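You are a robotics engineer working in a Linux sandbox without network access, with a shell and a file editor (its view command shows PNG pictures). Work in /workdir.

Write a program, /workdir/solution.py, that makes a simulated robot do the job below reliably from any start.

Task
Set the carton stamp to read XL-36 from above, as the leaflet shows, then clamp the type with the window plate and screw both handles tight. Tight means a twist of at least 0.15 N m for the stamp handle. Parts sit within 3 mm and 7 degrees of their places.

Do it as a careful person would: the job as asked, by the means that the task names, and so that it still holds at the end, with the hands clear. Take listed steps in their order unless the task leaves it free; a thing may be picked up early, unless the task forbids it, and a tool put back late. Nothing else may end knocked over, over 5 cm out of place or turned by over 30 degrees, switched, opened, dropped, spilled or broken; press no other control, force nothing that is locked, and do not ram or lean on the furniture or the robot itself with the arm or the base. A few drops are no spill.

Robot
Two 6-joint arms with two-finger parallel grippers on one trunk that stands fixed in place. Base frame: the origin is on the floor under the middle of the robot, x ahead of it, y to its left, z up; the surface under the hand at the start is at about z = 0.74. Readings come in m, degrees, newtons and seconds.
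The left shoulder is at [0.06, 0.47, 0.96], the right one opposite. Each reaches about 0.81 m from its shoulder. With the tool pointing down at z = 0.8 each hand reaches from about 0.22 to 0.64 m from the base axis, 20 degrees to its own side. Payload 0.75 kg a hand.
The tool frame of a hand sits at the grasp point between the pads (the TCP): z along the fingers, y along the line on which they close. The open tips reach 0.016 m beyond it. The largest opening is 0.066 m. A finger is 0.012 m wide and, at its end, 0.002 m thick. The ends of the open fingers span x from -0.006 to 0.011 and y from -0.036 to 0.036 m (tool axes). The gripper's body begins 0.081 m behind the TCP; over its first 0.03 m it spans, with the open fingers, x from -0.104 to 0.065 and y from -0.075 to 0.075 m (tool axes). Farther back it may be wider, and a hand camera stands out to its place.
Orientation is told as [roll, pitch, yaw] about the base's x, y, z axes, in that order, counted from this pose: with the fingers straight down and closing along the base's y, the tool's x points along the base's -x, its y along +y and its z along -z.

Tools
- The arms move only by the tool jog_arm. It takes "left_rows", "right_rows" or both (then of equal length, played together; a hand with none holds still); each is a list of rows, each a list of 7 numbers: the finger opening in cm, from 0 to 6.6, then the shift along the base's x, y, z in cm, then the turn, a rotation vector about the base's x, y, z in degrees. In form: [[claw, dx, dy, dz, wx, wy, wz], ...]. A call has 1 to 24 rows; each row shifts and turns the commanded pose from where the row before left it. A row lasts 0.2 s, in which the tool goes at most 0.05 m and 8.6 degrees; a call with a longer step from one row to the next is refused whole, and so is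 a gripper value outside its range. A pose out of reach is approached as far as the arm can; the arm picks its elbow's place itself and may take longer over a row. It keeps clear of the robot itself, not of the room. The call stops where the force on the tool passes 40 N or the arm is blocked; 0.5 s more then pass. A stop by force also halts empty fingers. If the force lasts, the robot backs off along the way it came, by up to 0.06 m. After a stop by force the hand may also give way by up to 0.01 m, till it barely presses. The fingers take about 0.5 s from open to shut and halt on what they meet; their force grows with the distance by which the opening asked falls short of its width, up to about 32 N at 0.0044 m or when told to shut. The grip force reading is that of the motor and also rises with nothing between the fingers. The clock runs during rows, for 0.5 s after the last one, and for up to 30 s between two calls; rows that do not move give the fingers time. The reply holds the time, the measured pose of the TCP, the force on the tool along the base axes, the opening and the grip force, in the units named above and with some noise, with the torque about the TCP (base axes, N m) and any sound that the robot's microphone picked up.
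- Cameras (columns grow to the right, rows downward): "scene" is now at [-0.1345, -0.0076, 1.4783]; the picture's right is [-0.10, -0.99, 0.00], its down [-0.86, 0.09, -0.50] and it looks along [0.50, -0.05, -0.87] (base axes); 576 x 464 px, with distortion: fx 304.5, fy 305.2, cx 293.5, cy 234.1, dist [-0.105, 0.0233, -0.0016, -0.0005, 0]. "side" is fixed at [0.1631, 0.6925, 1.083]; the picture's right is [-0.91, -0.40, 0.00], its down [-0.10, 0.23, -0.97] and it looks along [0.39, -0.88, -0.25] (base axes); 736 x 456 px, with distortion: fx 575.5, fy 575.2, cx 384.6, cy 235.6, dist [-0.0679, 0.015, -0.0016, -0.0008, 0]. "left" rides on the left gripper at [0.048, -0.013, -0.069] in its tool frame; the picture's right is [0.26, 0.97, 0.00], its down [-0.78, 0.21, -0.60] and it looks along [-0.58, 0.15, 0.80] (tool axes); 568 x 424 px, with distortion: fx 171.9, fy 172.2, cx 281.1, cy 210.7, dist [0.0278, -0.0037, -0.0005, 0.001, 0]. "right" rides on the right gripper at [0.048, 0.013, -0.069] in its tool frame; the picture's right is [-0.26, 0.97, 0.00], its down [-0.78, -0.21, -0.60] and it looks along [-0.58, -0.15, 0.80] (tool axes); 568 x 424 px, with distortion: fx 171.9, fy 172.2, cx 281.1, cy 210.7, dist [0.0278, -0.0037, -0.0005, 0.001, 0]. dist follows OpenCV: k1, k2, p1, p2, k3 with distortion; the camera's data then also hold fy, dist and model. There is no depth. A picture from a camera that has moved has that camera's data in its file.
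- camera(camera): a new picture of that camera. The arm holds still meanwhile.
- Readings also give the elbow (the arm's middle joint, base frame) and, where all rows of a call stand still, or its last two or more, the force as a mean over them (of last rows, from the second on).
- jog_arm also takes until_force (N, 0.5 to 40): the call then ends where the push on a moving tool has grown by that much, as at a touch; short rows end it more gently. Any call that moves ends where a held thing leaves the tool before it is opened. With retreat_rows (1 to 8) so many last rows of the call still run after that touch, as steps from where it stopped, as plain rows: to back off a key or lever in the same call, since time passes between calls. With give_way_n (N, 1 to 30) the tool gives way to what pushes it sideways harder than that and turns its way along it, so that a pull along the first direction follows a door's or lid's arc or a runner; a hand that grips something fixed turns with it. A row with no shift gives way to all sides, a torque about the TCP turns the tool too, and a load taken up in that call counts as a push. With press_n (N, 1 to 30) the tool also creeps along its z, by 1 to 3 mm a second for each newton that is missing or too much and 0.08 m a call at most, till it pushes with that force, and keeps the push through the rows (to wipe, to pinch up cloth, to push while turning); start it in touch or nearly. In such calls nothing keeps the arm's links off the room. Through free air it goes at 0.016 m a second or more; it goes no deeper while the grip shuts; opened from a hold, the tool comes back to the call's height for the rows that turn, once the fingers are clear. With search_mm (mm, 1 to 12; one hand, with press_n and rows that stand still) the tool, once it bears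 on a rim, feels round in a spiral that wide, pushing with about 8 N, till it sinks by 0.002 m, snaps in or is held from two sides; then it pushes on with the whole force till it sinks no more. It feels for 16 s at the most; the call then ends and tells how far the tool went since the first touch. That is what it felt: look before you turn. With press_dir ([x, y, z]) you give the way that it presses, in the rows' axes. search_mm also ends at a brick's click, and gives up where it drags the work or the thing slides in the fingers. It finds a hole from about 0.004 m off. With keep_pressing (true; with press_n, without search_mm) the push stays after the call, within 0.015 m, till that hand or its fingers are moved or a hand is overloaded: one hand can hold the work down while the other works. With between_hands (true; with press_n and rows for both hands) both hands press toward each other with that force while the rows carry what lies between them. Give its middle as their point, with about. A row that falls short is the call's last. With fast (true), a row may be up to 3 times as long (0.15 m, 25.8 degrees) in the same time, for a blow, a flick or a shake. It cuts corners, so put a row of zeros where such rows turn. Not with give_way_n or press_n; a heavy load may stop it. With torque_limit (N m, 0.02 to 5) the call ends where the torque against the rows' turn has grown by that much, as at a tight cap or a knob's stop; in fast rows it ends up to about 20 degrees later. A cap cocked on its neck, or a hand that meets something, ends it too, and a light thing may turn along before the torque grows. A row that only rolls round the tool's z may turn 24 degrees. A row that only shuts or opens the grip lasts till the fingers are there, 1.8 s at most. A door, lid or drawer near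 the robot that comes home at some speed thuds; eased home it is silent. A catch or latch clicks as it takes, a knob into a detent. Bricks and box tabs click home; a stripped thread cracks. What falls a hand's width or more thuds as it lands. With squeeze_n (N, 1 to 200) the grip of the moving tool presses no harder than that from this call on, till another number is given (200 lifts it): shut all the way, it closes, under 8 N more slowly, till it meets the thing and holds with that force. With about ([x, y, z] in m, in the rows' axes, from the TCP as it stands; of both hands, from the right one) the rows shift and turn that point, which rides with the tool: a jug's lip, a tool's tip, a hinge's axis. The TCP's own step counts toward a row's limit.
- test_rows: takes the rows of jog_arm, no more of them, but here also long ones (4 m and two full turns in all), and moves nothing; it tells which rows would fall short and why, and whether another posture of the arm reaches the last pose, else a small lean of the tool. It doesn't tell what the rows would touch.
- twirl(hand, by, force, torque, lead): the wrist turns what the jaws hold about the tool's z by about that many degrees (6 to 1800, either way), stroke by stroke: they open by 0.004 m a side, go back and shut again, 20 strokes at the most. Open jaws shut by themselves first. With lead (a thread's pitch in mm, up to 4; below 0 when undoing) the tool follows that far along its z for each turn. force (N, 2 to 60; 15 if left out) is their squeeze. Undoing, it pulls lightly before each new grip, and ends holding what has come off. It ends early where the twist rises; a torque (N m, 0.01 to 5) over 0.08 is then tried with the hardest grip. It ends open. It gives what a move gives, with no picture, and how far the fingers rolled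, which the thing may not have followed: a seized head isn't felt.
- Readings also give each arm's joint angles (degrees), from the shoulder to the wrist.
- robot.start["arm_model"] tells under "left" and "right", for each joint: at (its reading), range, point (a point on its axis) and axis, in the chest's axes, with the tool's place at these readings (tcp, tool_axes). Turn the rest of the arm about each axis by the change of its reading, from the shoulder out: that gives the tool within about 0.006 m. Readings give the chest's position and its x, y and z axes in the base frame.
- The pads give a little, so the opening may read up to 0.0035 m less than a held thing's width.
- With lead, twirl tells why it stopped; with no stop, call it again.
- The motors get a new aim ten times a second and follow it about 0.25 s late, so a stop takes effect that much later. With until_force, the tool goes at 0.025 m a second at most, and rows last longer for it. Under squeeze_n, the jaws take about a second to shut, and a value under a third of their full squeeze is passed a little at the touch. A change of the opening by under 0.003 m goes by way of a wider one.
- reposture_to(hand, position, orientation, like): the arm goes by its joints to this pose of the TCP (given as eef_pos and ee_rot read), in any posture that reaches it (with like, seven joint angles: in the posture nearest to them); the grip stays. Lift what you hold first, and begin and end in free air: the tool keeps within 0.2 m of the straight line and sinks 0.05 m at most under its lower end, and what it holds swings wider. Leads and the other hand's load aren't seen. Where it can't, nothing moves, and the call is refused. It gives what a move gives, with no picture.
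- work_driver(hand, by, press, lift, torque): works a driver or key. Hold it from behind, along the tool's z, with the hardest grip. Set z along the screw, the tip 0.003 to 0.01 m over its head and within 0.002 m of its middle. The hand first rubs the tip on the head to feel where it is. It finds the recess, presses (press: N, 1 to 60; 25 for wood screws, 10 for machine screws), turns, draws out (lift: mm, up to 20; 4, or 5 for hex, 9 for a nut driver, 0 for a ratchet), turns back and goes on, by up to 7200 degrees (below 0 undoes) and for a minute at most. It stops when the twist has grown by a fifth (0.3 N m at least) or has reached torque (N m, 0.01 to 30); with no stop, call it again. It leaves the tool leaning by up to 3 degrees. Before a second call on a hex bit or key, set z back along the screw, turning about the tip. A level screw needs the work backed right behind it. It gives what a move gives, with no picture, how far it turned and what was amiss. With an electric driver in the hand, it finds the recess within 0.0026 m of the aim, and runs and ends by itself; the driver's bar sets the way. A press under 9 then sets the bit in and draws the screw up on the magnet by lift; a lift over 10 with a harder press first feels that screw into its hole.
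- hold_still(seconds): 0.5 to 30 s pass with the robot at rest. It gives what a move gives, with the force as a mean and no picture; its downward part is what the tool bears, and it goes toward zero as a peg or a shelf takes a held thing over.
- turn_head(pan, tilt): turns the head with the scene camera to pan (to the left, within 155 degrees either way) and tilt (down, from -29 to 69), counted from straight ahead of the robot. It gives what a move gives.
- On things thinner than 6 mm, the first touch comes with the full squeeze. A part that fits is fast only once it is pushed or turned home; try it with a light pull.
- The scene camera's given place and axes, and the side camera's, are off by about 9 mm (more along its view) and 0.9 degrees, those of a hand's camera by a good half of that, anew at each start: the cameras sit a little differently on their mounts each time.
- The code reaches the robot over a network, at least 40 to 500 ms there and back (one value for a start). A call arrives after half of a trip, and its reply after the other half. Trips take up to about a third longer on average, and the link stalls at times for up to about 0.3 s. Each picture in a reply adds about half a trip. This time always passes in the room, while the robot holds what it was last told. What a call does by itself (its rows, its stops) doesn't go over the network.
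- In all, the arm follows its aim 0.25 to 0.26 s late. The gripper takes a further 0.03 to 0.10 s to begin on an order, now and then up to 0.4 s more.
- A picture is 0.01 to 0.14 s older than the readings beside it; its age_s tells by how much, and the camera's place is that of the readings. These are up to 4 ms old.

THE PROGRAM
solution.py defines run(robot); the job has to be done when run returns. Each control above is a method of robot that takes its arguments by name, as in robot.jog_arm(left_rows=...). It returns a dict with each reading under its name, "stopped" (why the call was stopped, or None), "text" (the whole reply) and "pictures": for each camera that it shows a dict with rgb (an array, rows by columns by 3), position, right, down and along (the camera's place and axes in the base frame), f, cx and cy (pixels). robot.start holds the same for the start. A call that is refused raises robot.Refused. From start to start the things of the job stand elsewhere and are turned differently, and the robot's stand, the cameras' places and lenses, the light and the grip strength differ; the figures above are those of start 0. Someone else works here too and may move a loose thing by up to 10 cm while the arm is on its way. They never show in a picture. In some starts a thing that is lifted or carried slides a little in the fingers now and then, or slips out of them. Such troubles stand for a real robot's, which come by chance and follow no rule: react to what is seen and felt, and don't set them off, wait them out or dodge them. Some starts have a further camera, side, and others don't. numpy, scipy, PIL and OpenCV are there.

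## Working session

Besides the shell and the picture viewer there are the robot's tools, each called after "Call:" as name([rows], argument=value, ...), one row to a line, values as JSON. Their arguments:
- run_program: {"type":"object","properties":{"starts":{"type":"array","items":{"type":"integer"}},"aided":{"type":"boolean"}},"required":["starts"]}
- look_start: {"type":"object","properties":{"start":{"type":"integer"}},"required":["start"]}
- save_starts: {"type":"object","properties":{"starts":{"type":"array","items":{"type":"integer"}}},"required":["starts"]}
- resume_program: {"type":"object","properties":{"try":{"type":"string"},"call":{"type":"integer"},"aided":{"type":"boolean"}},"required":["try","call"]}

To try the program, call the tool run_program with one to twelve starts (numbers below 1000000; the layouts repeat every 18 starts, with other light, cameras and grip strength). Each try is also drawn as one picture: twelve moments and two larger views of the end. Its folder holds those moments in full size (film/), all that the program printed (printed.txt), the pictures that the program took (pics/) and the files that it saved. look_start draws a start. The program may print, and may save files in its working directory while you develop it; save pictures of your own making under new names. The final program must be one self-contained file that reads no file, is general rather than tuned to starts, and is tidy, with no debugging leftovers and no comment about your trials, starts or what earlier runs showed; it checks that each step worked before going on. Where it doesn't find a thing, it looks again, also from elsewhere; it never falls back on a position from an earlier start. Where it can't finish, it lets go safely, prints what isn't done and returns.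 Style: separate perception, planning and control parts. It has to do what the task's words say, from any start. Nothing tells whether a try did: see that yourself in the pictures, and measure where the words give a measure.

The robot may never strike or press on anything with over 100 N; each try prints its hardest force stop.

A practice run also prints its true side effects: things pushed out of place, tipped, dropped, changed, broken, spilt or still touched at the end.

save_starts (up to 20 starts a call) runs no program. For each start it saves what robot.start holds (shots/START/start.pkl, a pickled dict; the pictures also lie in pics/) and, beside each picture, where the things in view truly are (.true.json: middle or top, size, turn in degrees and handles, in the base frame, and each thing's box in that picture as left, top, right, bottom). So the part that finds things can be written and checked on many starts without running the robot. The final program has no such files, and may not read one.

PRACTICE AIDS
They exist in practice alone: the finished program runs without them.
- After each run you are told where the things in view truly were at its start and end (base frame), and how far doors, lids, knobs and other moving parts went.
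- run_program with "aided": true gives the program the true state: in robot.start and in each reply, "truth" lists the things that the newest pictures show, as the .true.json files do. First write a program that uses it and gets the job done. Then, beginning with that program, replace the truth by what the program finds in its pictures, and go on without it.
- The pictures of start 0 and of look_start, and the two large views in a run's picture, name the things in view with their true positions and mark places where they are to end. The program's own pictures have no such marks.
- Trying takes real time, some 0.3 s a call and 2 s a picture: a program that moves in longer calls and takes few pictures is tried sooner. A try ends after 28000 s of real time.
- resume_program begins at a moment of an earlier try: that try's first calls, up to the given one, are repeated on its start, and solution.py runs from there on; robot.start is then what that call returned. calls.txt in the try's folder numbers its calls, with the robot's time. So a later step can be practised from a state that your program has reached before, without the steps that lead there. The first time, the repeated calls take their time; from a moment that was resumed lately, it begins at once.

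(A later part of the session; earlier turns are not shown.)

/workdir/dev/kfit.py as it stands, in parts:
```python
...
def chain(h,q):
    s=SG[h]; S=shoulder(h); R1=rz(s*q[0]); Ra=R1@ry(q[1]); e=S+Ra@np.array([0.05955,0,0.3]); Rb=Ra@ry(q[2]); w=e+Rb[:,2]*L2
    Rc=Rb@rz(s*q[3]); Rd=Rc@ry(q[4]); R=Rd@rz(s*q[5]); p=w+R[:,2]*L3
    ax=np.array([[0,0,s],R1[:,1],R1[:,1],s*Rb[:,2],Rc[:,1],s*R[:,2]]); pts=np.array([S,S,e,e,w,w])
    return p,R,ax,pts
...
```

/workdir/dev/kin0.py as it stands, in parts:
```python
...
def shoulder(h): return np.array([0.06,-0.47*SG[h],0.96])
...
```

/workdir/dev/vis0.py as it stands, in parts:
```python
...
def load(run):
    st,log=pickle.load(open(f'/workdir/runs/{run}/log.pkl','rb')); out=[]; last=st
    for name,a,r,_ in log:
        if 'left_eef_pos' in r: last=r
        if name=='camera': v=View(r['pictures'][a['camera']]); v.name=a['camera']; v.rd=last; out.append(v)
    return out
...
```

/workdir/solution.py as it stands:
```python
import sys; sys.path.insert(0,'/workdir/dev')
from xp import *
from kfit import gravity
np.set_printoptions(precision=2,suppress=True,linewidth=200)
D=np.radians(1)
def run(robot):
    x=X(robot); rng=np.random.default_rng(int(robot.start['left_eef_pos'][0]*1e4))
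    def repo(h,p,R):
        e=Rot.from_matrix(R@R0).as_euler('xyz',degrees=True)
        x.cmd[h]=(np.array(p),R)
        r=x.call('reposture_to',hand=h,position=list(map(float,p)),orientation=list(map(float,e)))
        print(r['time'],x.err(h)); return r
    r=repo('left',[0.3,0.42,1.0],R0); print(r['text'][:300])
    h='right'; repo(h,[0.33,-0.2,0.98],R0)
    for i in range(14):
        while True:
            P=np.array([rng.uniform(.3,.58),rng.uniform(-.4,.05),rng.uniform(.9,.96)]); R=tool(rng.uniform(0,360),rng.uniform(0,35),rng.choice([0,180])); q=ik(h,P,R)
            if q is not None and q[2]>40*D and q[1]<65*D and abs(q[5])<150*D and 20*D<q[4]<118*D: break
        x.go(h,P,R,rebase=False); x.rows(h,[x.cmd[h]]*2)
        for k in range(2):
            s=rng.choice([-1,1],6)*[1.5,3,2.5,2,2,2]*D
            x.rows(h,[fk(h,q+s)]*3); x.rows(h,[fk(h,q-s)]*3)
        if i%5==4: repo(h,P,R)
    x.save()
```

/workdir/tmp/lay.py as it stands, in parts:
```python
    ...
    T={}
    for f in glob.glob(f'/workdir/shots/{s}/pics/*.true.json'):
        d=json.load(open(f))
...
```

```bash
mkdir -p /workdir/src; cd /workdir; cat > build.py <<'E'
import glob,sys
text='\n\n\n'.join(open(f).read().strip('\n') for f in sorted(glob.glob('/workdir/src/*.py')))+'\n'
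open('/workdir/dev/core.py','w').write(text)
if len(sys.argv)>1 and sys.argv[1]=='final': open('/workdir/solution.py','w').write(text)
elif len(sys.argv)>1: open('/workdir/solution.py','w').write(text+'\n\n'+open('/workdir/dev/rec.py').read()+'\n\n'+open(sys.argv[1]).read())
E
cat > src/a_base.py <<'E'
"""Sets the carton stamp to XL-36, lays the window plate on it and screws both handles tight.

Lengths are in metres and angles in radians. Poses are 4x4 matrices, in the board frame unless
said otherwise: its origin lies on the board under the middle of the stamp frame, x points away
from the robot, y to the left and z up.
"""
import itertools

import cv2
import numpy as np
from scipy.spatial import ConvexHull
from scipy.spatial.transform import Rotation

MM = 1e-3
DEG = np.pi / 180
X, Y, Z = np.eye(3)


class Trouble(Exception):
    """A step cannot be carried out."""


# ======================================================================================
# Geometry
# ======================================================================================

def unit(vectors):
    return vectors / (np.linalg.norm(vectors, axis=-1, keepdims=True) + 1e-12)


def wrap(angle):
    return (angle + np.pi) % (2 * np.pi) - np.pi


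def shift(vector):
    """Pure translation, for one vector or many."""
    vector = np.asarray(vector, float)
    pose = np.tile(np.eye(4), vector.shape[:-1] + (1, 1))
    pose[..., :3, 3] = vector
    return pose


def spin(axis, angle):
    """Pure rotation about a unit axis, for one angle or many."""
    angle = np.asarray(angle, float)[..., None, None]
    cross = np.zeros((4, 4))
    cross[:3, :3] = [[0, -axis[2], axis[1]], [axis[2], 0, -axis[0]], [-axis[1], axis[0], 0]]
    return np.eye(4) + np.sin(angle) * cross + (1 - np.cos(angle)) * (cross @ cross)


def invert(pose):
    result = np.zeros_like(pose)
    result[..., :3, :3] = np.swapaxes(pose[..., :3, :3], -1, -2)
    result[..., :3, 3] = -(result[..., :3, :3] @ pose[..., :3, 3:])[..., 0]
    result[..., 3, 3] = 1
    return result


def carry(pose, points):
    """The points, taken along by one pose or by each of many."""
    if pose.ndim == 2:
        return points @ pose[:3, :3].T + pose[:3, 3]
    return points @ np.swapaxes(pose[..., :3, :3], -1, -2) + pose[..., None, :3, 3]


def nudge(pose, step, pivot=None):
    """The pose, shifted by step[:3] and turned by step[3:] about a pivot or its own origin."""
    pivot = pose[:3, 3] if pivot is None else pivot
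    motion = np.eye(4)
    motion[:3, :3] = cv2.Rodrigues(np.array(step[3:], float))[0]
    motion[:3, 3] = pivot + step[:3] - motion[:3, :3] @ pivot
    return motion @ pose


def gap(goal, pose, pivot=None):
    """The step for which nudge() takes the pose to the goal."""
    pivot = pose[:3, 3] if pivot is None else pivot
    motion = goal @ invert(pose)
    return np.r_[carry(motion, pivot) - pivot, Rotation.from_matrix(motion[:3, :3]).as_rotvec()]


def spreads(position, angle):
    """Six spreads from one or three in millimetres and one or three in degrees."""
    return np.r_[np.ones(3) * position * MM, np.ones(3) * angle * DEG]


def box(xs, ys, zs):
    """Corners of a box whose bounds are given in millimetres."""
    return np.array(list(itertools.product(xs, ys, zs)), float) * MM


def post(centre, rings):
    """Corners of an eight-sided post round the (radius, height) rings, in millimetres."""
    angles = np.arange(8) * np.pi / 4
    corners = [(centre[0] + 1.08 * radius * np.cos(angle),
                centre[1] + 1.08 * radius * np.sin(angle), height)
               for radius, height in rings for angle in angles]
    return np.array(corners) * MM


def solids_of(pieces):
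    """The bounding planes of convex pieces, twelve to a piece."""
    faces = [np.unique(ConvexHull(piece).equations.round(7), axis=0) for piece in pieces]
    return np.array([np.resize(planes, (12, 4)) for planes in faces])


def skin_of(pieces, spacing):
    """Points along the edges and face diagonals of convex pieces."""
    points = []
    for piece in pieces:
        pairs = {tuple(sorted(pair)) for triangle in ConvexHull(piece).simplices
                 for pair in itertools.combinations(triangle, 2)}
        for a, b in pairs:
            count = int(np.linalg.norm(piece[b] - piece[a]) / spacing) + 2
            points.extend(np.linspace(piece[a], piece[b], count))
    return np.unique(np.round(points, 5), axis=0)


def distances(solids, points):
    """A lower bound of each point's distance from each solid; negative inside."""
    heights = points @ solids[..., :3].reshape(-1, 3).T + solids[..., 3].ravel()
    return heights.reshape(points.shape[:-1] + solids.shape[:2]).max(-1)


def screened(solids, eye, points, reach=1.0):
    """Whether a solid lies on the line of sight from the eye to each point."""
    if not len(solids) or not len(points):
        return np.zeros(len(points), bool)
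    at_eye = (solids[..., :3] @ eye + solids[..., 3] + 0.3 * MM).astype(np.float32)
    slopes = (points - eye) @ solids[..., :3].reshape(-1, 3).T + 1e-12
    slopes = slopes.astype(np.float32).reshape((len(points),) + solids.shape[:2])
    crossings = -at_eye / slopes
    enter = np.where(slopes < 0, crossings, 0).max(-1)
    leave = np.where(slopes > 0, crossings, reach).min(-1)
    return (enter < np.minimum(leave, reach)).any(-1)


def placed(solids, pose):
    return solids @ invert(pose)
E
cat > src/b_models.py <<'E'
# ======================================================================================
# Models: the arms, the board and the parts
# ======================================================================================

TABLE_HEIGHT = 0.74
BOARD_THICKNESS = 11 * MM
BOARD_X, BOARD_Y = (-140, 180), (-245, 245)
FRAME_TOP, SLOT_LENGTH = 18 * MM, 94.5 * MM
TYPE_TOP = 32 * MM
PLATE_THICKNESS = 5 * MM
STUD_TOP, STUD_Y = 49 * MM, 70 * MM
HANDLE_HEIGHT, BULB_HEIGHT, BULB_RADIUS = 49 * MM, 32 * MM, 16 * MM
WIDEST_OPENING = 66 * MM
SOCKETS = [(-65, 205, 20.3), (15, 205, 18), (95, 205, 19), (-65, -140, 12.7), (-65, -205, 22),
           (-65, 140, 16.8), (15, 140, 23.4), (95, 140, 25)]


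class Chain:
    """One arm's nominal kinematics, from its shoulder to the tool."""

    UPPER = np.array([0.05955, 0, 0.3])
    FOREARM, WRIST = 0.3, 0.19974
    MASSES = [(1, 0.79, (0.043, 0, 0.216)), (2, 0.32, (0, 0, 0.105)), (3, 0.41, (0, 0, 0.252)),
              (4, 0.115, (0, 0, 0.047)), (5, 0.42, (-0.034, 0, 0.095)), (5, 0.17, (0, 0, 0.15))]

    def __init__(self, sign):
        self.sign = sign
        self.axes = [sign * Z, Y, Y, sign * Z, Y, sign * Z]
        self.links = shift([0 * Z, 0 * Z, self.UPPER, 0 * Z, self.FOREARM * Z, 0 * Z])

    def frames(self, joints):
        """The frame of each joint and, last, that of the tool."""
        frames, frame = [], np.eye(4)
        for link, axis, angle in zip(self.links, self.axes, np.moveaxis(joints, -1, 0)):
            frame = frame @ link @ spin(axis, angle)
            frames.append(frame)
        return frames + [frame @ shift(self.WRIST * Z)]

    def tool(self, joints):
        return self.frames(joints)[-1]

    def joints(self, tool):
        """Joint angles with the elbow up; not-a-number where the wrist is out of reach."""
        wrist = tool[..., :3, 3] - self.WRIST * tool[..., :3, 2]
        upper, crook = np.linalg.norm(self.UPPER), np.arctan2(self.UPPER[0], self.UPPER[2])
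        cosine = ((wrist ** 2).sum(-1) - upper ** 2 - self.FOREARM ** 2) / (2 * upper * self.FOREARM)
        bend = np.arccos(np.where(abs(cosine) <= 1, cosine, np.nan))
        waist = np.arctan2(wrist[..., 1], wrist[..., 0])
        lean = (np.arctan2(np.hypot(wrist[..., 0], wrist[..., 1]), wrist[..., 2])
                - np.arctan2(self.FOREARM * np.sin(bend), upper + self.FOREARM * np.cos(bend)))
        rest = spin(Y, -lean - bend) @ spin(Z, -waist) @ tool
        return np.stack([self.sign * waist, lean - crook, bend + crook,
                         self.sign * np.arctan2(rest[..., 1, 2], rest[..., 0, 2]),
                         np.arccos(np.clip(rest[..., 2, 2], -1, 1)),
                         self.sign * np.arctan2(rest[..., 2, 1], -rest[..., 2, 0])], -1)

    def jacobian(self, joints, point, base=np.eye(4)):
        """How each joint shifts a point of the tool and turns the tool."""
        frames = base @ np.array(self.frames(joints))
        axes = np.array([frame[:3, :3] @ axis for frame, axis in zip(frames, self.axes)])
        return np.c_[np.cross(axes, carry(frames[-1], point) - frames[:6, :3, 3]), axes].T

    def loads(self, joints):
        """The torque of the arm's own weight on each joint."""
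        frames = self.frames(joints)
        torques = np.zeros(np.shape(joints))
        for link, mass, centre in self.MASSES:
            place = frames[link][..., :3, :3] @ np.array(centre) + frames[link][..., :3, 3]
            for joint in range(link + 1):
                axis = frames[joint][..., :3, :3] @ self.axes[joint]
                lever = place - frames[joint][..., :3, 3]
                torques[..., joint] -= 9.81 * mass * (axis[..., 0] * lever[..., 1]
                                                      - axis[..., 1] * lever[..., 0])
        return torques


class Outline:
    """Points on the edges of a thing, with the step to the next one and the brighter side."""

    def __init__(self, points, steps, brighter=None):
        self.points, self.steps = points, steps
        self.brighter = np.zeros_like(points) if brighter is None else brighter

    @classmethod
    def along(cls, segments, spacing, brighter=None):
        points, steps, owners = [], [], []
        for index, (start, end) in enumerate(np.array(segments, float)):
            count = max(1, round(np.linalg.norm(end - start) / spacing))
            points.extend(start + np.outer(np.arange(count) + 0.5, end - start) / count)
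            steps.extend([(end - start) / count] * count)
            owners.extend([index] * count)
        return cls(np.array(points), np.array(steps),
                   None if brighter is None else np.array(brighter)[owners])

    def __getitem__(self, chosen):
        return Outline(self.points[chosen], self.steps[chosen], self.brighter[chosen])

    def __add__(self, other):
        return Outline(np.vstack([self.points, other.points]), np.vstack([self.steps, other.steps]),
                       np.vstack([self.brighter, other.brighter]))


def ring(xs, ys, z):
    """The four sides of a level rectangle, given in millimetres."""
    corners = box(xs, ys, [z])[[0, 1, 3, 2]]
    return list(zip(corners, np.roll(corners, 1, axis=0)))


def uprights(xs, ys, zs):
    return list(box(xs, ys, zs).reshape(4, 2, 3))


def walls(outer_x, outer_y, inner_x, inner_y, zs):
    """The four boxes that make a rectangular rim."""
    return [box((outer_x[0], inner_x[0]), outer_y, zs), box((inner_x[1], outer_x[1]), outer_y, zs),
            box(outer_x, (outer_y[0], inner_y[0]), zs), box(outer_x, (inner_y[1], outer_y[1]), zs)]


def both(half, middle=0):
    return middle - half, middle + half


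class Finger:
    """The shape of the two fingers in the tool frame."""

    SECTIONS = [((-1.5, 9.5), (0, 2.6), 15.5), ((-16, 17.5), (0, 19.5), -25),
                ((-25, 25), (0, 29), -50), ((-20, 20), (0, 29), -78)]
    TIP = np.array([4, 0, 15.5]) * MM

    def __init__(self, opening):
        sections = [box(xs, ys, [z]) + opening / 2 * Y for xs, ys, z in self.SECTIONS]
        pieces = [np.vstack(pair) for pair in zip(sections, sections[1:])]
        self.pieces = pieces + [piece * (1, -1, 1) for piece in pieces]
        self.solids = solids_of(self.pieces)
        self.opening = opening

    def outline(self, eye):
        """The edges near the fingertips that the hand's camera sees against the background."""
        far, near, outer, far_root, outer_root = np.array(
            [(-1.1, 0, 15.5), (9.3, 0, 15.5), (8.4, 2.6, 15.5), (-13.3, 3.3, -18),
             (15.6, 16.6, -18)]) * MM + self.opening / 2 * Y
        segments = np.array([(far, near), (near, outer), (far, far_root), (outer, outer_root)])
        brighter = np.array([Z, Z, -X, X + Y])
        mirror = (1, -1, 1)
        return Outline.along(np.vstack([segments, segments * mirror]), 1.2 * MM,
                             np.vstack([brighter, brighter * mirror]))


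class Board:
    """The board with everything that is fixed to it."""

    def __init__(self):
        frame, slot = (both(27), both(90)), (both(10.5), both(47.2))
        rests = [((85, 155), both(5, y)) for y in (-17, -123)]
        rims = [(both(15, x), both(width / 2 + 5, y), both(11, x), both(width / 2 + 1, y))
                for x, y, width in SOCKETS]
        self.pieces = ([box(BOARD_X, BOARD_Y, (-30, 0))] + walls(*frame, *slot, (0, 18))
                       + [post((0, y), [(3, 18), (3, 49)]) for y in both(70)]
                       + [box(*rest, (0, 10)) for rest in rests]
                       + [box(*rim[:2], (0, 8.3)) for rim in rims])
        self.solids = solids_of(self.pieces)
        fine = (ring(*frame, 18) + ring(*frame, 0) + uprights(*frame, (0, 18)) + ring(*slot, 18)
                + [side for rest in rests for side in ring(*rest, 10)]
                + [side for rim in rims for side in ring(*rim[2:], 8.3) + ring(*rim[:2], 8.3)])
        self.edges = Outline.along(fine, 3.5 * MM) + Outline.along(ring(BOARD_X, BOARD_Y, 0), 6 * MM)

    def outline(self, eye):
        return self.edges

    @staticmethod
    def covers(points, margin=0.0):
        x, y = points[..., 0], points[..., 1]
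        return ((x > BOARD_X[0] * MM - margin) & (x < BOARD_X[1] * MM + margin)
                & (abs(y) < BOARD_Y[1] * MM + margin))

    @classmethod
    def ground(cls, points):
        """The height of the board or of the table under each point."""
        return np.where(cls.covers(points), 0.0, -BOARD_THICKNESS)


BOARD = Board()
E
cat > src/c_vision.py <<'E'
# ======================================================================================
# Perception: pictures, outline fitting and the calibration of the arms
# ======================================================================================

def sample(image, pixels):
    """The image at fractional pixels."""
    flat = pixels.reshape(-1, 2).astype(np.float32)
    grid = np.resize(flat, (len(flat) // 512 + 1, 512, 2))
    values = cv2.remap(image, grid, None, cv2.INTER_LINEAR, borderMode=cv2.BORDER_REPLICATE)
    return values.reshape((-1,) + image.shape[2:])[:len(flat)].reshape(
        pixels.shape[:-1] + image.shape[2:])


def correlation(a, b):
    a, b = a - a.mean(), b - b.mean()
    return float((a * b).sum() / (np.sqrt((a * a).sum() * (b * b).sum()) + 1e-9))


class View:
    """A picture together with the lens and the pose of its camera."""

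    def __init__(self, picture):
        self.image = np.asarray(picture["rgb"], np.float32)
        self.size = np.array(self.image.shape[1::-1])
        self.focal = np.array([picture["f"], picture.get("fy", picture["f"])])
        self.centre = np.array([picture["cx"], picture["cy"]])
        self.distortion = np.array(picture.get("dist", np.zeros(5)), float)
        left, _, right = np.linalg.svd(np.array([picture[key] for key in ("right", "down", "along")]))
        self.stated = shift(picture["position"])
        self.stated[:3, :3] = (left @ right).T
        self.pose = self.stated
        self.free = np.ones(self.image.shape[:2], np.uint8)
        red, blue = self.image[..., 0], self.image[..., 2]
        self.warmth = cv2.GaussianBlur((red - blue) / (self.image.sum(-1) + 30), (0, 0), 1)

    @property
    def eye(self):
        return self.pose[:3, 3]

    def local(self, points):
        return (points - self.eye) @ self.pose[:3, :3]

    def lens(self, local):
        """Pixels of points given in the camera's frame."""
        depth = np.maximum(local[..., 2], 1e-3)
        x, y = local[..., 0] / depth, local[..., 1] / depth
        k1, k2, p1, p2, k3 = self.distortion
        square = np.minimum(x * x + y * y, 5.0)
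        stretch = 1 + square * (k1 + square * (k2 + square * k3))
        return np.stack([x * stretch + 2 * p1 * x * y + p2 * (square + 2 * x * x),
                         y * stretch + 2 * p2 * x * y + p1 * (square + 2 * y * y)],
                        -1) * self.focal + self.centre

    def project(self, points):
        return self.lens(self.local(points))

    def shows(self, points, past_fingers=True):
        """Whether each point lies in the picture and, if asked, clear of the fingers."""
        local = self.local(points)
        pixels = self.lens(local)
        inside = (local[..., 2] > 0.01) & ((pixels > 3) & (pixels < self.size - 4)).all(-1)
        index = np.clip(pixels + 0.5, 0, self.size - 1).astype(int)
        return inside & (self.free[index[..., 1], index[..., 0]] > 0) if past_fingers else inside

    def on_level(self, pixels, height):
        """Where the lines of sight through the pixels meet a level plane."""
        matrix = np.array([[self.focal[0], 0, self.centre[0]], [0, self.focal[1], self.centre[1]],
                           [0, 0, 1]])
        flat = cv2.undistortPoints(np.array(pixels, float).reshape(-1, 1, 2), matrix, self.distortion)
        rays = np.c_[flat[:, 0], np.ones(len(flat))] @ self.pose[:3, :3].T
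        return self.eye + rays * ((height - self.eye[2]) / np.minimum(rays[:, 2:], -1e-3))

    def cover(self, pieces):
        """Marks the pixels of convex pieces, given in the camera's frame, as not free."""
        for piece in pieces:
            corners = cv2.convexHull(np.clip(self.lens(piece), -4000, 4000).astype(np.int32))
            cv2.fillConvexPoly(self.free, corners, 0)
            cv2.polylines(self.free, [corners], True, 0, 5)

    def find_edges(self, points, steps, brighter, reach):
        """Looks across an expected outline for edges; gives their pixels, normals and weights."""
        pixels = self.project(points)
        along = self.project(points + steps / 2) - self.project(points - steps / 2)
        spacing = np.linalg.norm(along, axis=1)
        along = unit(along)
        normals = along[:, ::-1] * (-1, 1)
        polarity = np.sign(((self.project(points + brighter * 1e-4) - pixels) * normals).sum(1))
        offsets = np.arange(-reach - 1, reach + 1.01, 0.5)
        profiles = sample(self.image, pixels[:, None, None] + normals[:, None, None] * offsets[:, None, None]
                          + along[:, None, None] * np.array([[-0.8], [0], [0.8]])).mean(2)
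        change = profiles[:, 2:] - profiles[:, :-2]
        contrast = np.where(polarity[:, None] == 0, np.linalg.norm(change, axis=-1),
                            change.sum(-1) * polarity[:, None] / np.sqrt(3))
        before, middle, after = contrast[:, :-2], contrast[:, 1:-1], contrast[:, 2:]
        offsets = offsets[2:-2]
        merit = (np.clip(middle, 0, 60) * ((middle > before) & (middle >= after))
                 * np.exp(-0.5 * (offsets / (0.8 * reach)) ** 2))
        best = np.arange(len(points)), merit.argmax(1)
        bend = np.minimum(before[best] - 2 * middle[best] + after[best], -1e-6)
        found = offsets[best[1]] + np.clip(0.25 * (before[best] - after[best]) / bend, -0.5, 0.5)
        strength = np.clip((middle[best] - 4) / 20, 0, 1) * (merit[best] > 0)
        return pixels + normals * found[:, None], normals, strength, np.minimum(spacing / 3, 1)


class Fit:
    """A shape's pose, refined until its outline lies on the edges of some pictures.

    The pose is held to its first value by the spreads, which apply at the pivot.
    """

    PIXEL_NOISE = 0.6

    def __init__(self, shape, pose, views, spread, reaches, screens=(), pivot=None):
        self.pose, self.start = pose, pose
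        self.pivot = pose[:3, 3].copy() if pivot is None else pivot
        self.stiffness = np.diag(spread ** -2.0) if np.ndim(spread) == 1 else np.linalg.inv(spread)
        self.information = np.zeros((6, 6))
        self.matched = self.share = 0.0
        for reach in reaches:
            matches = [self._match(shape, view, reach, screens) for view in views]
            matches = [match for match in matches if match]
            if not matches:
                return
            for _ in range(3):
                self._improve(matches, reach)

    def _match(self, shape, view, reach, screens):
        eye = carry(invert(self.pose), view.eye)
        outline = shape.outline(eye)
        outline = outline[view.shows(carry(self.pose, outline.points))]
        outline = outline[~screened(shape.solids, eye, outline.points)]
        outline = outline[~screened(screens, view.eye, carry(self.pose, outline.points))]
        if len(outline.points) < 6:
            return None
        rotation = self.pose[:3, :3].T
        return (view, outline.points) + view.find_edges(
            carry(self.pose, outline.points), outline.steps @ rotation, outline.brighter @ rotation, reach)

    def _improve(self, matches, reach):
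        information, pull = np.zeros((6, 6)), np.zeros(6)
        self.matched = expected = 0.0
        for view, points, edges, normals, strength, density in matches:
            points = carry(self.pose, points)
            local = view.local(points)
            misses = ((view.lens(local) - edges) * normals).sum(1)
            slope = normals * view.focal / local[:, 2:]
            slope = np.c_[slope, -(slope * local[:, :2]).sum(1) / local[:, 2]] @ view.pose[:3, :3].T
            slope = np.c_[slope, np.cross(points - self.pivot, slope)]
            weights = strength * density / (1 + (misses / (0.3 * reach)) ** 2) ** 2 / self.PIXEL_NOISE ** 2
            information += slope.T @ (slope * weights[:, None])
            pull += slope.T @ (weights * misses)
            self.matched += density[(abs(misses) < 0.8) & (strength > 0.2)].sum()
            expected += density.sum()
        pull += self.stiffness @ gap(self.pose, self.start, self.pivot)
        self.pose = nudge(self.pose, -np.linalg.solve(information + self.stiffness, pull), self.pivot)
        self.information, self.share = information, self.matched / expected


def colour_chart():
    """Points on and round the board, and how warm the colour at each of them is."""
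    around = np.mgrid[-0.2:0.19:0.014, -0.31:0.31:0.014, 0:1].reshape(3, -1).T
    around = around[(abs(around[:, :2]) > (0.045, 0.11)).any(1)]
    frame = np.mgrid[-0.045:0.046:0.006, -0.108:0.11:0.006, 0.017:1].reshape(3, -1).T
    blue = (abs(frame[:, :2]) < (0.027, 0.09)).all(1) & (abs(frame[:, :2]) > (0.0105, 0.047)).any(1)
    return np.vstack([around, frame]), np.r_[BOARD.covers(around), np.where(blue, -2.0, 1.0)]


def align_by_colour(view):
    """Turns a view until the colours of the board and the frame fall into place."""
    points, warmth = colour_chart()

    def agreement(pose):
        view.pose = pose
        seen = view.shows(points)
        if seen.sum() < 50:
            return -1
        return correlation(sample(view.warmth, view.project(points[seen])), warmth[seen])

    for step, count in ((3 * DEG, 4), (1 * DEG, 2)):
        turns = itertools.product(np.arange(-count, count + 1) * step, repeat=3)
        view.pose = max([nudge(view.pose, np.r_[0, 0, 0, turn]) for turn in turns], key=agreement)


def find_board(view):
    """The board's pose in the base frame, from a view that shows all of it; or None.

    The view is given its pose in the board frame.
    """
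    cell, top = 3 * MM, TABLE_HEIGHT + BOARD_THICKNESS + FRAME_TOP
    grid = np.moveaxis(np.mgrid[0.15:0.8:cell, -0.55:0.55:cell, top:1][..., 0], 0, -1)
    plan = sample(view.warmth, view.project(grid))
    patch = np.moveaxis(np.mgrid[-36:37, -36:37, 0:1][..., 0], 0, -1) * cell
    finds = []
    for yaw in np.arange(-75, 76, 3) * DEG:
        inside = abs(carry(spin(Z, -yaw), patch)[..., :2])
        blue = (inside < (0.027, 0.09)).all(-1) & (inside > (0.0105, 0.047)).any(-1)
        scores = cv2.matchTemplate(plan, -blue.astype(np.float32), cv2.TM_CCOEFF)
        row, column = np.unravel_index(scores.argmax(), scores.shape)
        finds.append((scores.max() / blue.sum(), yaw, tuple(grid[row + 36, column + 36])))
    _, yaw, middle = max(finds)
    board = shift(middle - FRAME_TOP * Z) @ spin(Z, yaw)
    fit = Fit(BOARD, board, [view], spreads(15, (1, 1, 3)), (4, 3, 2, 1.5))
    if fit.share < 0.3 or fit.matched < 50:
        return None
    middle = view.on_level(view.project(fit.pose[:3, 3]), top - FRAME_TOP)[0]
    view.pose = invert(fit.pose) @ view.stated
    return shift(middle) @ spin(Z, np.arctan2(fit.pose[1, 0], fit.pose[0, 0]))


class Calibration:
    """Where a hand and its camera truly are, given what the arm's joints read.

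    Its errors are the zeros of the six joints, the pose of the shoulder and that of the camera
    on the hand. They are fitted to all camera poses that pictures of the board have given.
    """

    DOUBT = np.r_[np.array([1, 1, 1, 4, 4, 4]) * DEG, spreads(15, (0.6, 0.6, 1.5)), spreads(4, 0.5)]
    SCATTER = spreads(0.2, 0.04)

    def __init__(self, chain, shoulder, mount):
        self.chain, self.nominal_shoulder, self.nominal_mount = chain, shoulder, mount
        self.sightings, self.seen_mount = [], None
        self.covariance = np.diag(self.DOUBT ** 2)
        self._adopt(np.zeros(18))

    def _adopt(self, errors):
        self.errors, self.zeros = errors, errors[:6]
        self.shoulder = nudge(self.nominal_shoulder, errors[6:12])
        self.mount = nudge(self.nominal_mount, errors[12:])

    def tool(self, joints):
        return self.shoulder @ self.chain.tool(joints + self.zeros)

    def joints(self, tool):
        return self.chain.joints(invert(self.shoulder) @ tool) - self.zeros

    def jacobian(self, joints, point):
        return self.chain.jacobian(joints + self.zeros, point, self.shoulder)

    def _camera(self, joints):
        """The camera's pose and how it changes with each error."""
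        tool = self.tool(joints)
        camera = tool @ self.mount
        slope = np.zeros((6, 18))
        slope[:, :6] = self.jacobian(joints, self.mount[:3, 3])
        slope[:, 6:12] = np.eye(6)
        slope[:3, 9:12] = np.cross(np.eye(3), camera[:3, 3] - self.shoulder[:3, 3]).T
        slope[:3, 12:15] = slope[3:, 15:] = tool[:3, :3]
        return camera, slope

    def _refit(self):
        for _ in range(2):
            information = np.diag(self.DOUBT ** -2.0)
            pull = -information @ self.errors
            for joints, seen, weight in self.sightings:
                camera, slope = self._camera(joints)
                miss = gap(seen, camera)
                weight = weight / (1 + miss @ weight @ miss / 60) if len(self.sightings) > 3 else weight
                information += slope.T @ weight @ slope
                pull += slope.T @ weight @ miss
            if self.seen_mount:
                seen, weight = self.seen_mount
                information[12:, 12:] += weight
                pull[12:] += weight @ gap(seen, self.mount)
            self.covariance = np.linalg.inv(information)
            self._adopt(self.errors + self.covariance @ pull)

    def learn_mount(self, view, opening):
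        """Finds the camera's pose on the hand from the edges of the empty fingers."""
        fingers, board_pose, free = Finger(opening), view.pose, view.free
        view.pose, view.free = self.mount, np.ones_like(free)
        starts = shift(np.array(list(itertools.product((-4, 0, 4), repeat=3))) * MM)
        fit = max((Fit(fingers, start, [view], spreads(4, 0.5), (8, 5, 3, 2, 1.5), pivot=view.eye)
                   for start in starts), key=lambda fit: fit.matched)
        view.pose, view.free = board_pose, free
        if fit.share > 0.6:
            self.seen_mount = invert(fit.pose) @ self.mount, blurred(fit.information, spreads(0.3, 0.3))
            self._refit()
        return self.seen_mount is not None

    def locate(self, view, joints, screens):
        """Gives a hand camera's view its true pose and learns from it; tells if that worked."""
        camera, slope = self._camera(joints)
        doubt = slope @ self.covariance @ slope.T + np.diag(spreads(0.7, 0.15) ** 2)
        view.pose = camera
        if not self.sightings:
            align_by_colour(view)
        blur = view.focal[0] * np.sqrt(np.trace(doubt[3:, 3:]) + np.trace(doubt[:3, :3]) / 0.15 ** 2)
        reaches = [reach for reach in (8, 5, 3, 3, 2, 1.5) if reach < max(2.5 * blur, 3.5)]
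        fit = Fit(BOARD, np.eye(4), [view], 2 * doubt, reaches, screens, view.eye)
        if fit.share < 0.45 or fit.matched < (25 if self.sightings else 120):
            view.pose = camera
            return False
        view.pose = invert(fit.pose) @ view.pose
        self.sightings.append((joints, view.pose, blurred(fit.information, self.SCATTER)))
        self._refit()
        return True


def blurred(information, scatter):
    """The information that is left when an independent scatter is added."""
    return information @ np.linalg.inv(np.eye(6) + np.diag(scatter ** 2) @ information)
E
python build.py; cat > dev/dbg.py <<'E'
import sys; sys.path.insert(0,'/workdir/dev')
import pickle, time
from core import *
import core
np.set_printoptions(precision=2,suppress=True,linewidth=200)
def canvas(v,z=2,gamma=0.75): return cv2.resize((255*(v.image[...,::-1]/255)**gamma).astype(np.uint8),None,fx=z,fy=z,interpolation=cv2.INTER_CUBIC)
def overlay(im,v,shape,pose,z=2,col=(0,255,0),screens=()):
    eye=carry(invert(pose),v.eye); o=shape.outline(eye); o=o[~screened(shape.solids,eye,o.points)]; P=carry(pose,o.points); P=P[v.shows(P)]; P=P[~screened(screens,v.eye,P)]
    for u in (v.project(P)+.5)*z-.5: cv2.circle(im,tuple(int(round(a*8)) for a in u),5,col,-1,cv2.LINE_AA,3)
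    return im
def sheet(ims,n,path='/workdir/tmp/a.png',scale=1):
    h=max(i.shape[0] for i in ims); w=max(i.shape[1] for i in ims); ims=[cv2.copyMakeBorder(i,0,h-i.shape[0],0,w-i.shape[1],0) for i in ims]
    ims+= [0*ims[0]]*((-len(ims))%n); o=np.vstack([np.hstack(ims[i:i+n]) for i in range(0,len(ims),n)])
    cv2.imwrite(path,o if scale==1 else cv2.resize(o,None,fx=scale,fy=scale,interpolation=cv2.INTER_AREA))
def tool_read(r,h):
    T=shift(r[h+'_eef_pos']); T[:3,:3]=Rotation.from_euler('xyz',r[h+'_ee_rot'],degrees=True).as_matrix()@np.diag([-1.,1,-1]); return T
E
cat > tmp/t1.py <<'E'
import sys; sys.path.insert(0,'/workdir/dev')
from dbg import *
ims=[]
for s in list(range(18))+[100,101,102,103,104,105,106,107,5000,5001,5002,5003]:
    st=pickle.load(open(f'/workdir/shots/{s}/start.pkl','rb')); v=View(st['pictures']['scene']); t=time.time(); B=find_board(v); y0=[-.02,-.07,-.12,-.12,-.02,-.02,-.02,-.07,-.02,-.02,-.02,-.02,-.02,-.07,-.02,-.02,-.02,-.07][s%18]
    if B is None: print(s,'none'); continue
    print(s,(B[:3,3]-[.52,y0,.751])*1e3,round(np.arctan2(B[1,0],B[0,0])/DEG,1),round(time.time()-t,2),end=' ')
    for h,sg in(('left',-1),('right',1)):
        v=View(st['pictures'][h]); T=tool_read(st,h); sh=shift([.06,-.47*sg,.96]); ch=Chain(sg); q=ch.joints(invert(sh)@T)
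        c=Calibration(ch,invert(B)@sh,invert(T)@v.stated); t=time.time()
        ok=c.learn_mount(v,st[h+'_width']); t1=time.time()-t
        v.cover([carry(invert(c.mount),p) for p in Finger(st[h+'_width']).pieces]); t=time.time()
        ok2=c.locate(v,q,()); print('|',int(ok),int(ok2),c.errors[12:15]*1e3,c.errors[3:6]/DEG,'%.1f %.1f'%(t1,time.time()-t),end=' ')
        if s<3:
            im=overlay(canvas(v),v,BOARD,np.eye(4)); im[cv2.resize(v.free,None,fx=2,fy=2)==0,2]+=50; v.free[:]=1; ims.append(overlay(im,v,Finger(st[h+'_width']),v.pose@invert(c.mount)))
    print()
sheet(ims,2,scale=.7)
E
python tmp/t1.py
```

```text
0 [-2.26  0.36  0.  ] -0.1 0.13 | 1 0 [-4.36  4.06  6.61] [0. 0. 0.] 0.2 0.2 | 1 1 [-0.34 -1.11 -0.62] [ 1.74 -2.01  5.07] 0.2 0.3 
1 [12.75 -9.72  0.  ] 0.1 0.16 | 1 0 [0.76 0.58 4.63] [0. 0. 0.] 0.2 0.3 | 1 1 [-1.08  3.84 -0.24] [-1.31 -0.33 -1.52] 0.2 0.3 
2 [3.19 8.59 0.  ] 0.1 0.13 | 1 1 [-1.74  5.41 -3.05] [-1.35  1.69 -0.99] 0.2 0.3 | 1 1 [0.61 3.18 0.52] [ 1.87 -0.72  2.04] 0.2 0.3 
3 [4.89 7.16 0.  ] 0.3 0.11 | 1 1 [-0.14  1.99 -2.4 ] [ 0.52  0.06 -1.84] 0.2 0.3 | 1 0 [-1.01  0.56  1.91] [0. 0. 0.] 0.2 0.2 
4 [13.09 -4.45  0.  ] 0.2 0.1 | 1 1 [ 3.35  1.32 -4.54] [ 0.02 -0.11 -4.22] 0.2 0.3 | 1 1 [-2.63  8.46  4.13] [1.18 0.38 1.68] 0.2 0.2 
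5 [5.53 6.31 0.  ] 0.5 0.1 | 1 1 [-1.92 -1.92 -2.97] [ 1.81 -1.7  -2.82] 0.2 0.3 | 1 1 [ 6.79  3.15 -8.59] [5.74 0.61 2.01] 0.2 0.3 
6 [-14.22  11.8    0.  ] 1.4 0.1 | 1 1 [ 0.57 -3.49  3.09] [1.77 0.43 1.97] 0.2 0.3 | 1 1 [ 3.32  1.6  -8.79] [-2.18  2.1   3.38] 0.2 0.2 
7 [ 3.17 -3.33  0.  ] 0.2 0.1 | 1 1 [ 3.39 -0.89  4.53] [ 1.    2.21 -0.67] 0.2 0.3 | 1 1 [-0.38 -3.91  5.12] [-2.61  0.91 -4.17] 0.2 0.3 
8 [-1.52  3.98  0.  ] 0.5 0.1 | 1 1 [ 0.75 -0.95  3.87] [2.89 1.89 0.98] 0.2 0.2 | 1 1 [4.51 3.5  0.06] [-0.45  0.28  0.31] 0.2 0.2 
9 [-16.43 -22.45   0.  ] 0.6 0.09 | 0 1 [-0.44 -0.78 -0.03] [3.16 1.04 1.19] 0.2 0.2 | 1 1 [ 9.07  3.36 -3.88] [-2.87 -0.54 -3.31] 0.2 0.2 
10 [-13.65 -17.57   0.  ] -0.7 0.1 | 1 0 [-4.85  0.05  3.35] [0. 0. 0.] 0.2 0.3 | 1 0 [-6.75 -0.89  5.81] [0. 0. 0.] 0.2 0.2 
11 [14.37  4.53  0.  ] 0.7 0.1 | 1 1 [-1.28  1.08  4.86] [-2.76  1.06 -1.61] 0.2 0.2 | 1 0 [-0.19 -3.79  7.67] [0. 0. 0.] 0.2 0.2 
12 [-3.22 14.86  0.  ] 1.3 0.1 | 1 0 [-5.58  0.9  -3.1 ] [0. 0. 0.] 0.2 0.2 | 1 0 [-3.05 -2.5  -2.6 ] [0. 0. 0.] 0.2 0.2 
13 [17.3  -7.88  0.  ] 0.1 0.1 | 1 1 [-3.19 -2.7  -3.  ] [ 3.92 -1.77  2.25] 0.2 0.2 | 1 0 [-1.7   1.9   8.11] [0. 0. 0.] 0.2 0.2 
14 [4.37 3.16 0.  ] -0.8 0.1 | 1 1 [-3.85  7.32  2.98] [-0.04  0.69 -2.47] 0.2 0.3 | 1 1 [  9.13  -2.03 -11.41] [ 0.11  0.87 -1.5 ] 0.2 0.2 
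15 [16.24 16.49  0.  ] 0.8 0.1 | 1 0 [ 0.9   7.15 -3.12] [0. 0. 0.] 0.2 0.3 | 1 0 [-2.6   0.65  6.31] [0. 0. 0.] 0.2 0.2 
16 [12.32 10.02  0.  ] 0.1 0.1 | 1 1 [0.45 1.17 1.74] [ 2.54 -2.57  1.63] 0.2 0.3 | 1 1 [ 0.8  -2.52 -8.67] [-2.34  1.79 -1.59] 0.2 0.2 
17 [-2.84  0.37  0.  ] -0.4 0.1 | 1 1 [-6.47  3.76  3.83] [ 0.04  0.05 -2.22] 0.2 0.2 | 1 1 [-1.18  1.84  3.87] [-1.71  0.25  0.76] 0.2 0.2 
100 [-12.17  14.87   0.  ] -0.3 0.1 | 1 1 [-8.64  1.68  7.71] [-2.54  1.4  -1.71] 0.2 0.2 | 1 1 [-1.92  1.83 -3.83] [-0.29  3.1  -0.21] 0.2 0.2 
101 [-11.67   8.88   0.  ] 0.7 0.1 | 1 1 [ 3.4  -3.56 -3.13] [-1.11  0.31  1.9 ] 0.2 0.2 | 1 1 [-2.38 -1.22  3.24] [ 1.44  4.1  -1.26] 0.2 0.2 
102 [18.24 -5.14  0.  ] -0.6 0.1 | 1 1 [ 2.68  0.29 -3.65] [ 2.18 -0.89  0.46] 0.2 0.3 | 1 1 [-4.89 -0.6  -0.76] [ 2.06  0.38 -1.16] 0.2 0.2 
103 [ 21.27 -11.6    0.  ] -0.6 0.1 | 1 0 [-1.04 -1.04  2.8 ] [0. 0. 0.] 0.2 0.3 | 1 1 [ 1.98  1.63 -7.15] [ 0.66 -0.93 -1.59] 0.2 0.3 
104 [-3.16  4.09  0.  ] -0.6 0.1 | 1 1 [ 6.37 -0.89 -8.03] [-0.9   0.69 -0.92] 0.2 0.3 | 1 1 [ 3.14  0.91 -2.73] [-3.09  0.72 -2.55] 0.2 0.3 
105 [ 9.6  13.55  0.  ] 0.1 0.11 | 1 1 [-0.08  5.92  5.6 ] [-0.23 -0.06  0.07] 0.2 0.3 | 1 1 [3.11 5.36 6.6 ] [-2.67 -1.2   1.66] 0.2 0.3 
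106 [22.59  9.17  0.  ] 0.4 0.1 | 1 1 [ 3.36  3.91 -3.35] [ 3.14 -5.14  4.  ] 0.2 0.3 | 1 0 [3.12 2.26 5.04] [0. 0. 0.] 0.2 0.2 
107 [7.59 0.99 0.  ] 0.4 0.11 | 1 1 [ 4.93 -3.16 -3.96] [-1.94  1.57 -3.9 ] 0.2 0.3 | 1 1 [-2.21 -3.26 -2.2 ] [-3.19  0.79  0.69] 0.2 0.3 
5000 [13.98  7.52  0.  ] -0.7 0.1 | 1 1 [ 2.09 -4.17  3.47] [-0.04  0.52 -2.27] 0.2 0.2 | 1 1 [ 2.54 -1.04  5.4 ] [-5.12 -3.36  1.76] 0.2 0.3 
5001 [-6.24 12.43  0.  ] 0.2 0.13 | 1 1 [4.1  3.83 0.65] [-0.11 -0.36  1.05] 0.2 0.3 | 1 1 [ 1.04 -2.58 -3.49] [-0.75  0.46  0.55] 0.2 0.2 
5002 [-23.25   5.5    0.  ] -0.3 0.1 | 1 1 [-3.05 -1.33  0.42] [ 3.29 -1.15  3.34] 0.2 0.2 | 1 0 [ 3.59  1.66 -1.35] [0. 0. 0.] 0.2 0.2 
5003 [-6.58 -9.1   0.  ] 0.6 0.1 | 1 1 [-1.58 -2.08 -1.15] [-1.31  0.81  0.07] 0.2 0.2 | 1 0 [-2.72 -3.92 -2.79] [0. 0. 0.] 0.2 0.2 
```

View /workdir/tmp/a.png

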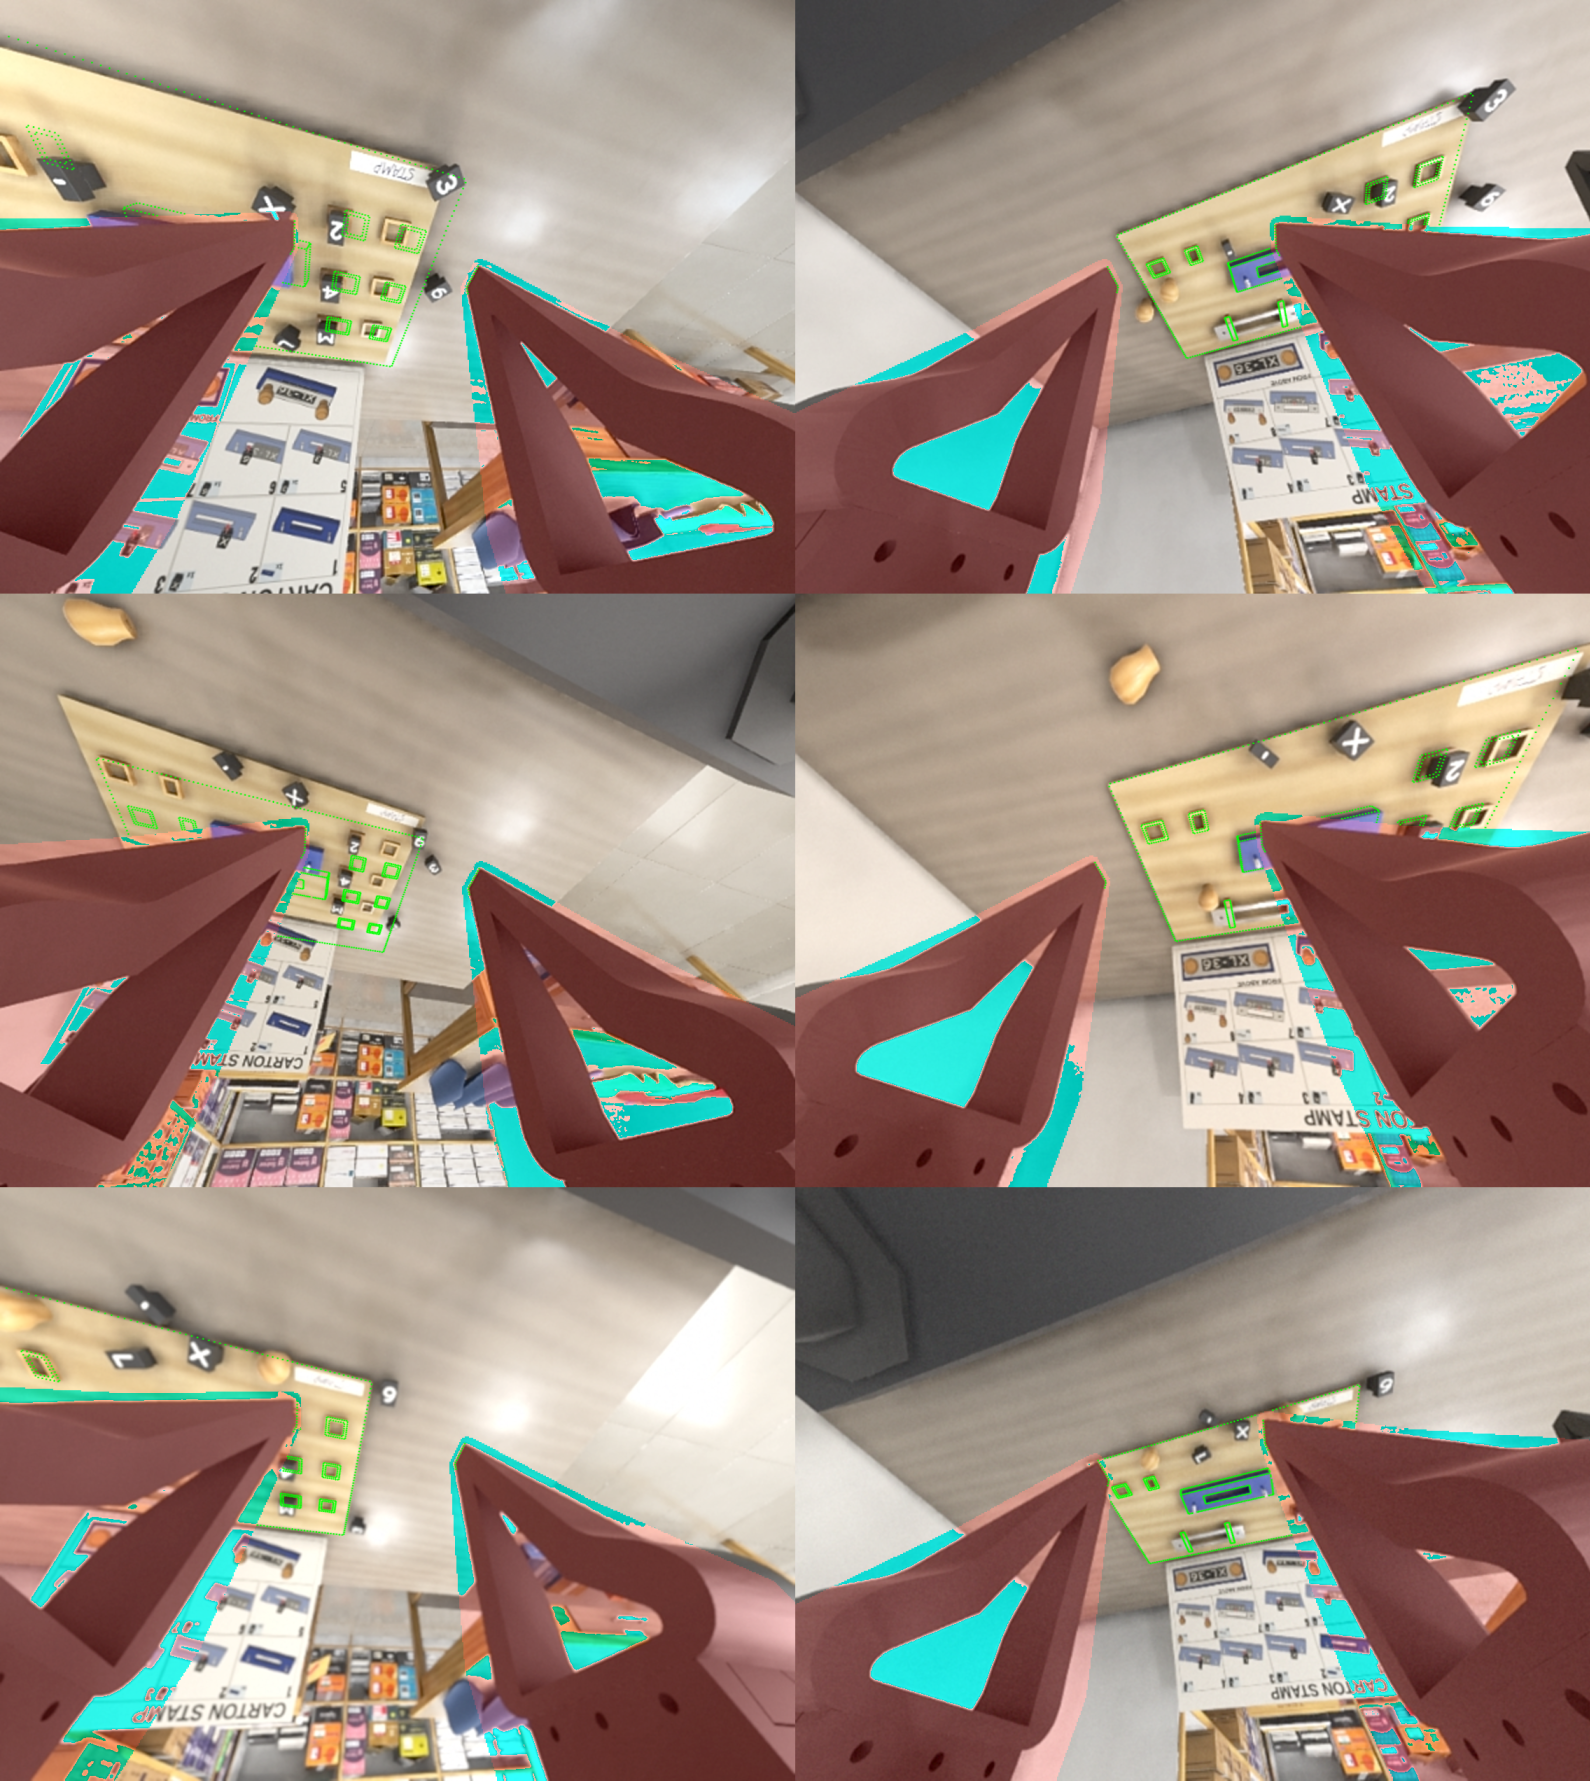

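```bash
cd /workdir; cat > tmp/t2.py <<'E'
import sys; sys.path.insert(0,'/workdir/dev')
from dbg import *
import json,glob
ims=[]
for s in range(18):
    st=pickle.load(open(f'/workdir/shots/{s}/start.pkl','rb')); v=View(st['pictures']['scene']); B=find_board(v)
    U,Yy=np.meshgrid(np.arange(.33,-.03,-.002),np.arange(.4,-.4,-.002),indexing='ij')
    P=np.stack([.19+U*np.sin(25*DEG),Yy,-.011+U*np.cos(25*DEG)],-1); im=sample(v.image,v.project(P))[...,::-1].astype(np.uint8).copy()
    for y in(-.2,0,.2): cv2.line(im,(int((.4-y)/.002),150),(int((.4-y)/.002),180),(0,0,255))
    cv2.line(im,(0,165),(400,165),(0,0,255)); cv2.putText(im,str(s),(3,15),0,.5,(0,255,0),2); ims.append(im)
    for f in glob.glob(f'/workdir/shots/{s}/pics/*.true.json'):
        for t in json.load(open(f))['things']:
            if 'leaf' in t['name']: print(s,t['centre'],t['size'],t['yaw'],t['tilt'])
sheet(ims,3)
E
python tmp/t2.py | uniq
```

```text
(no output)
```

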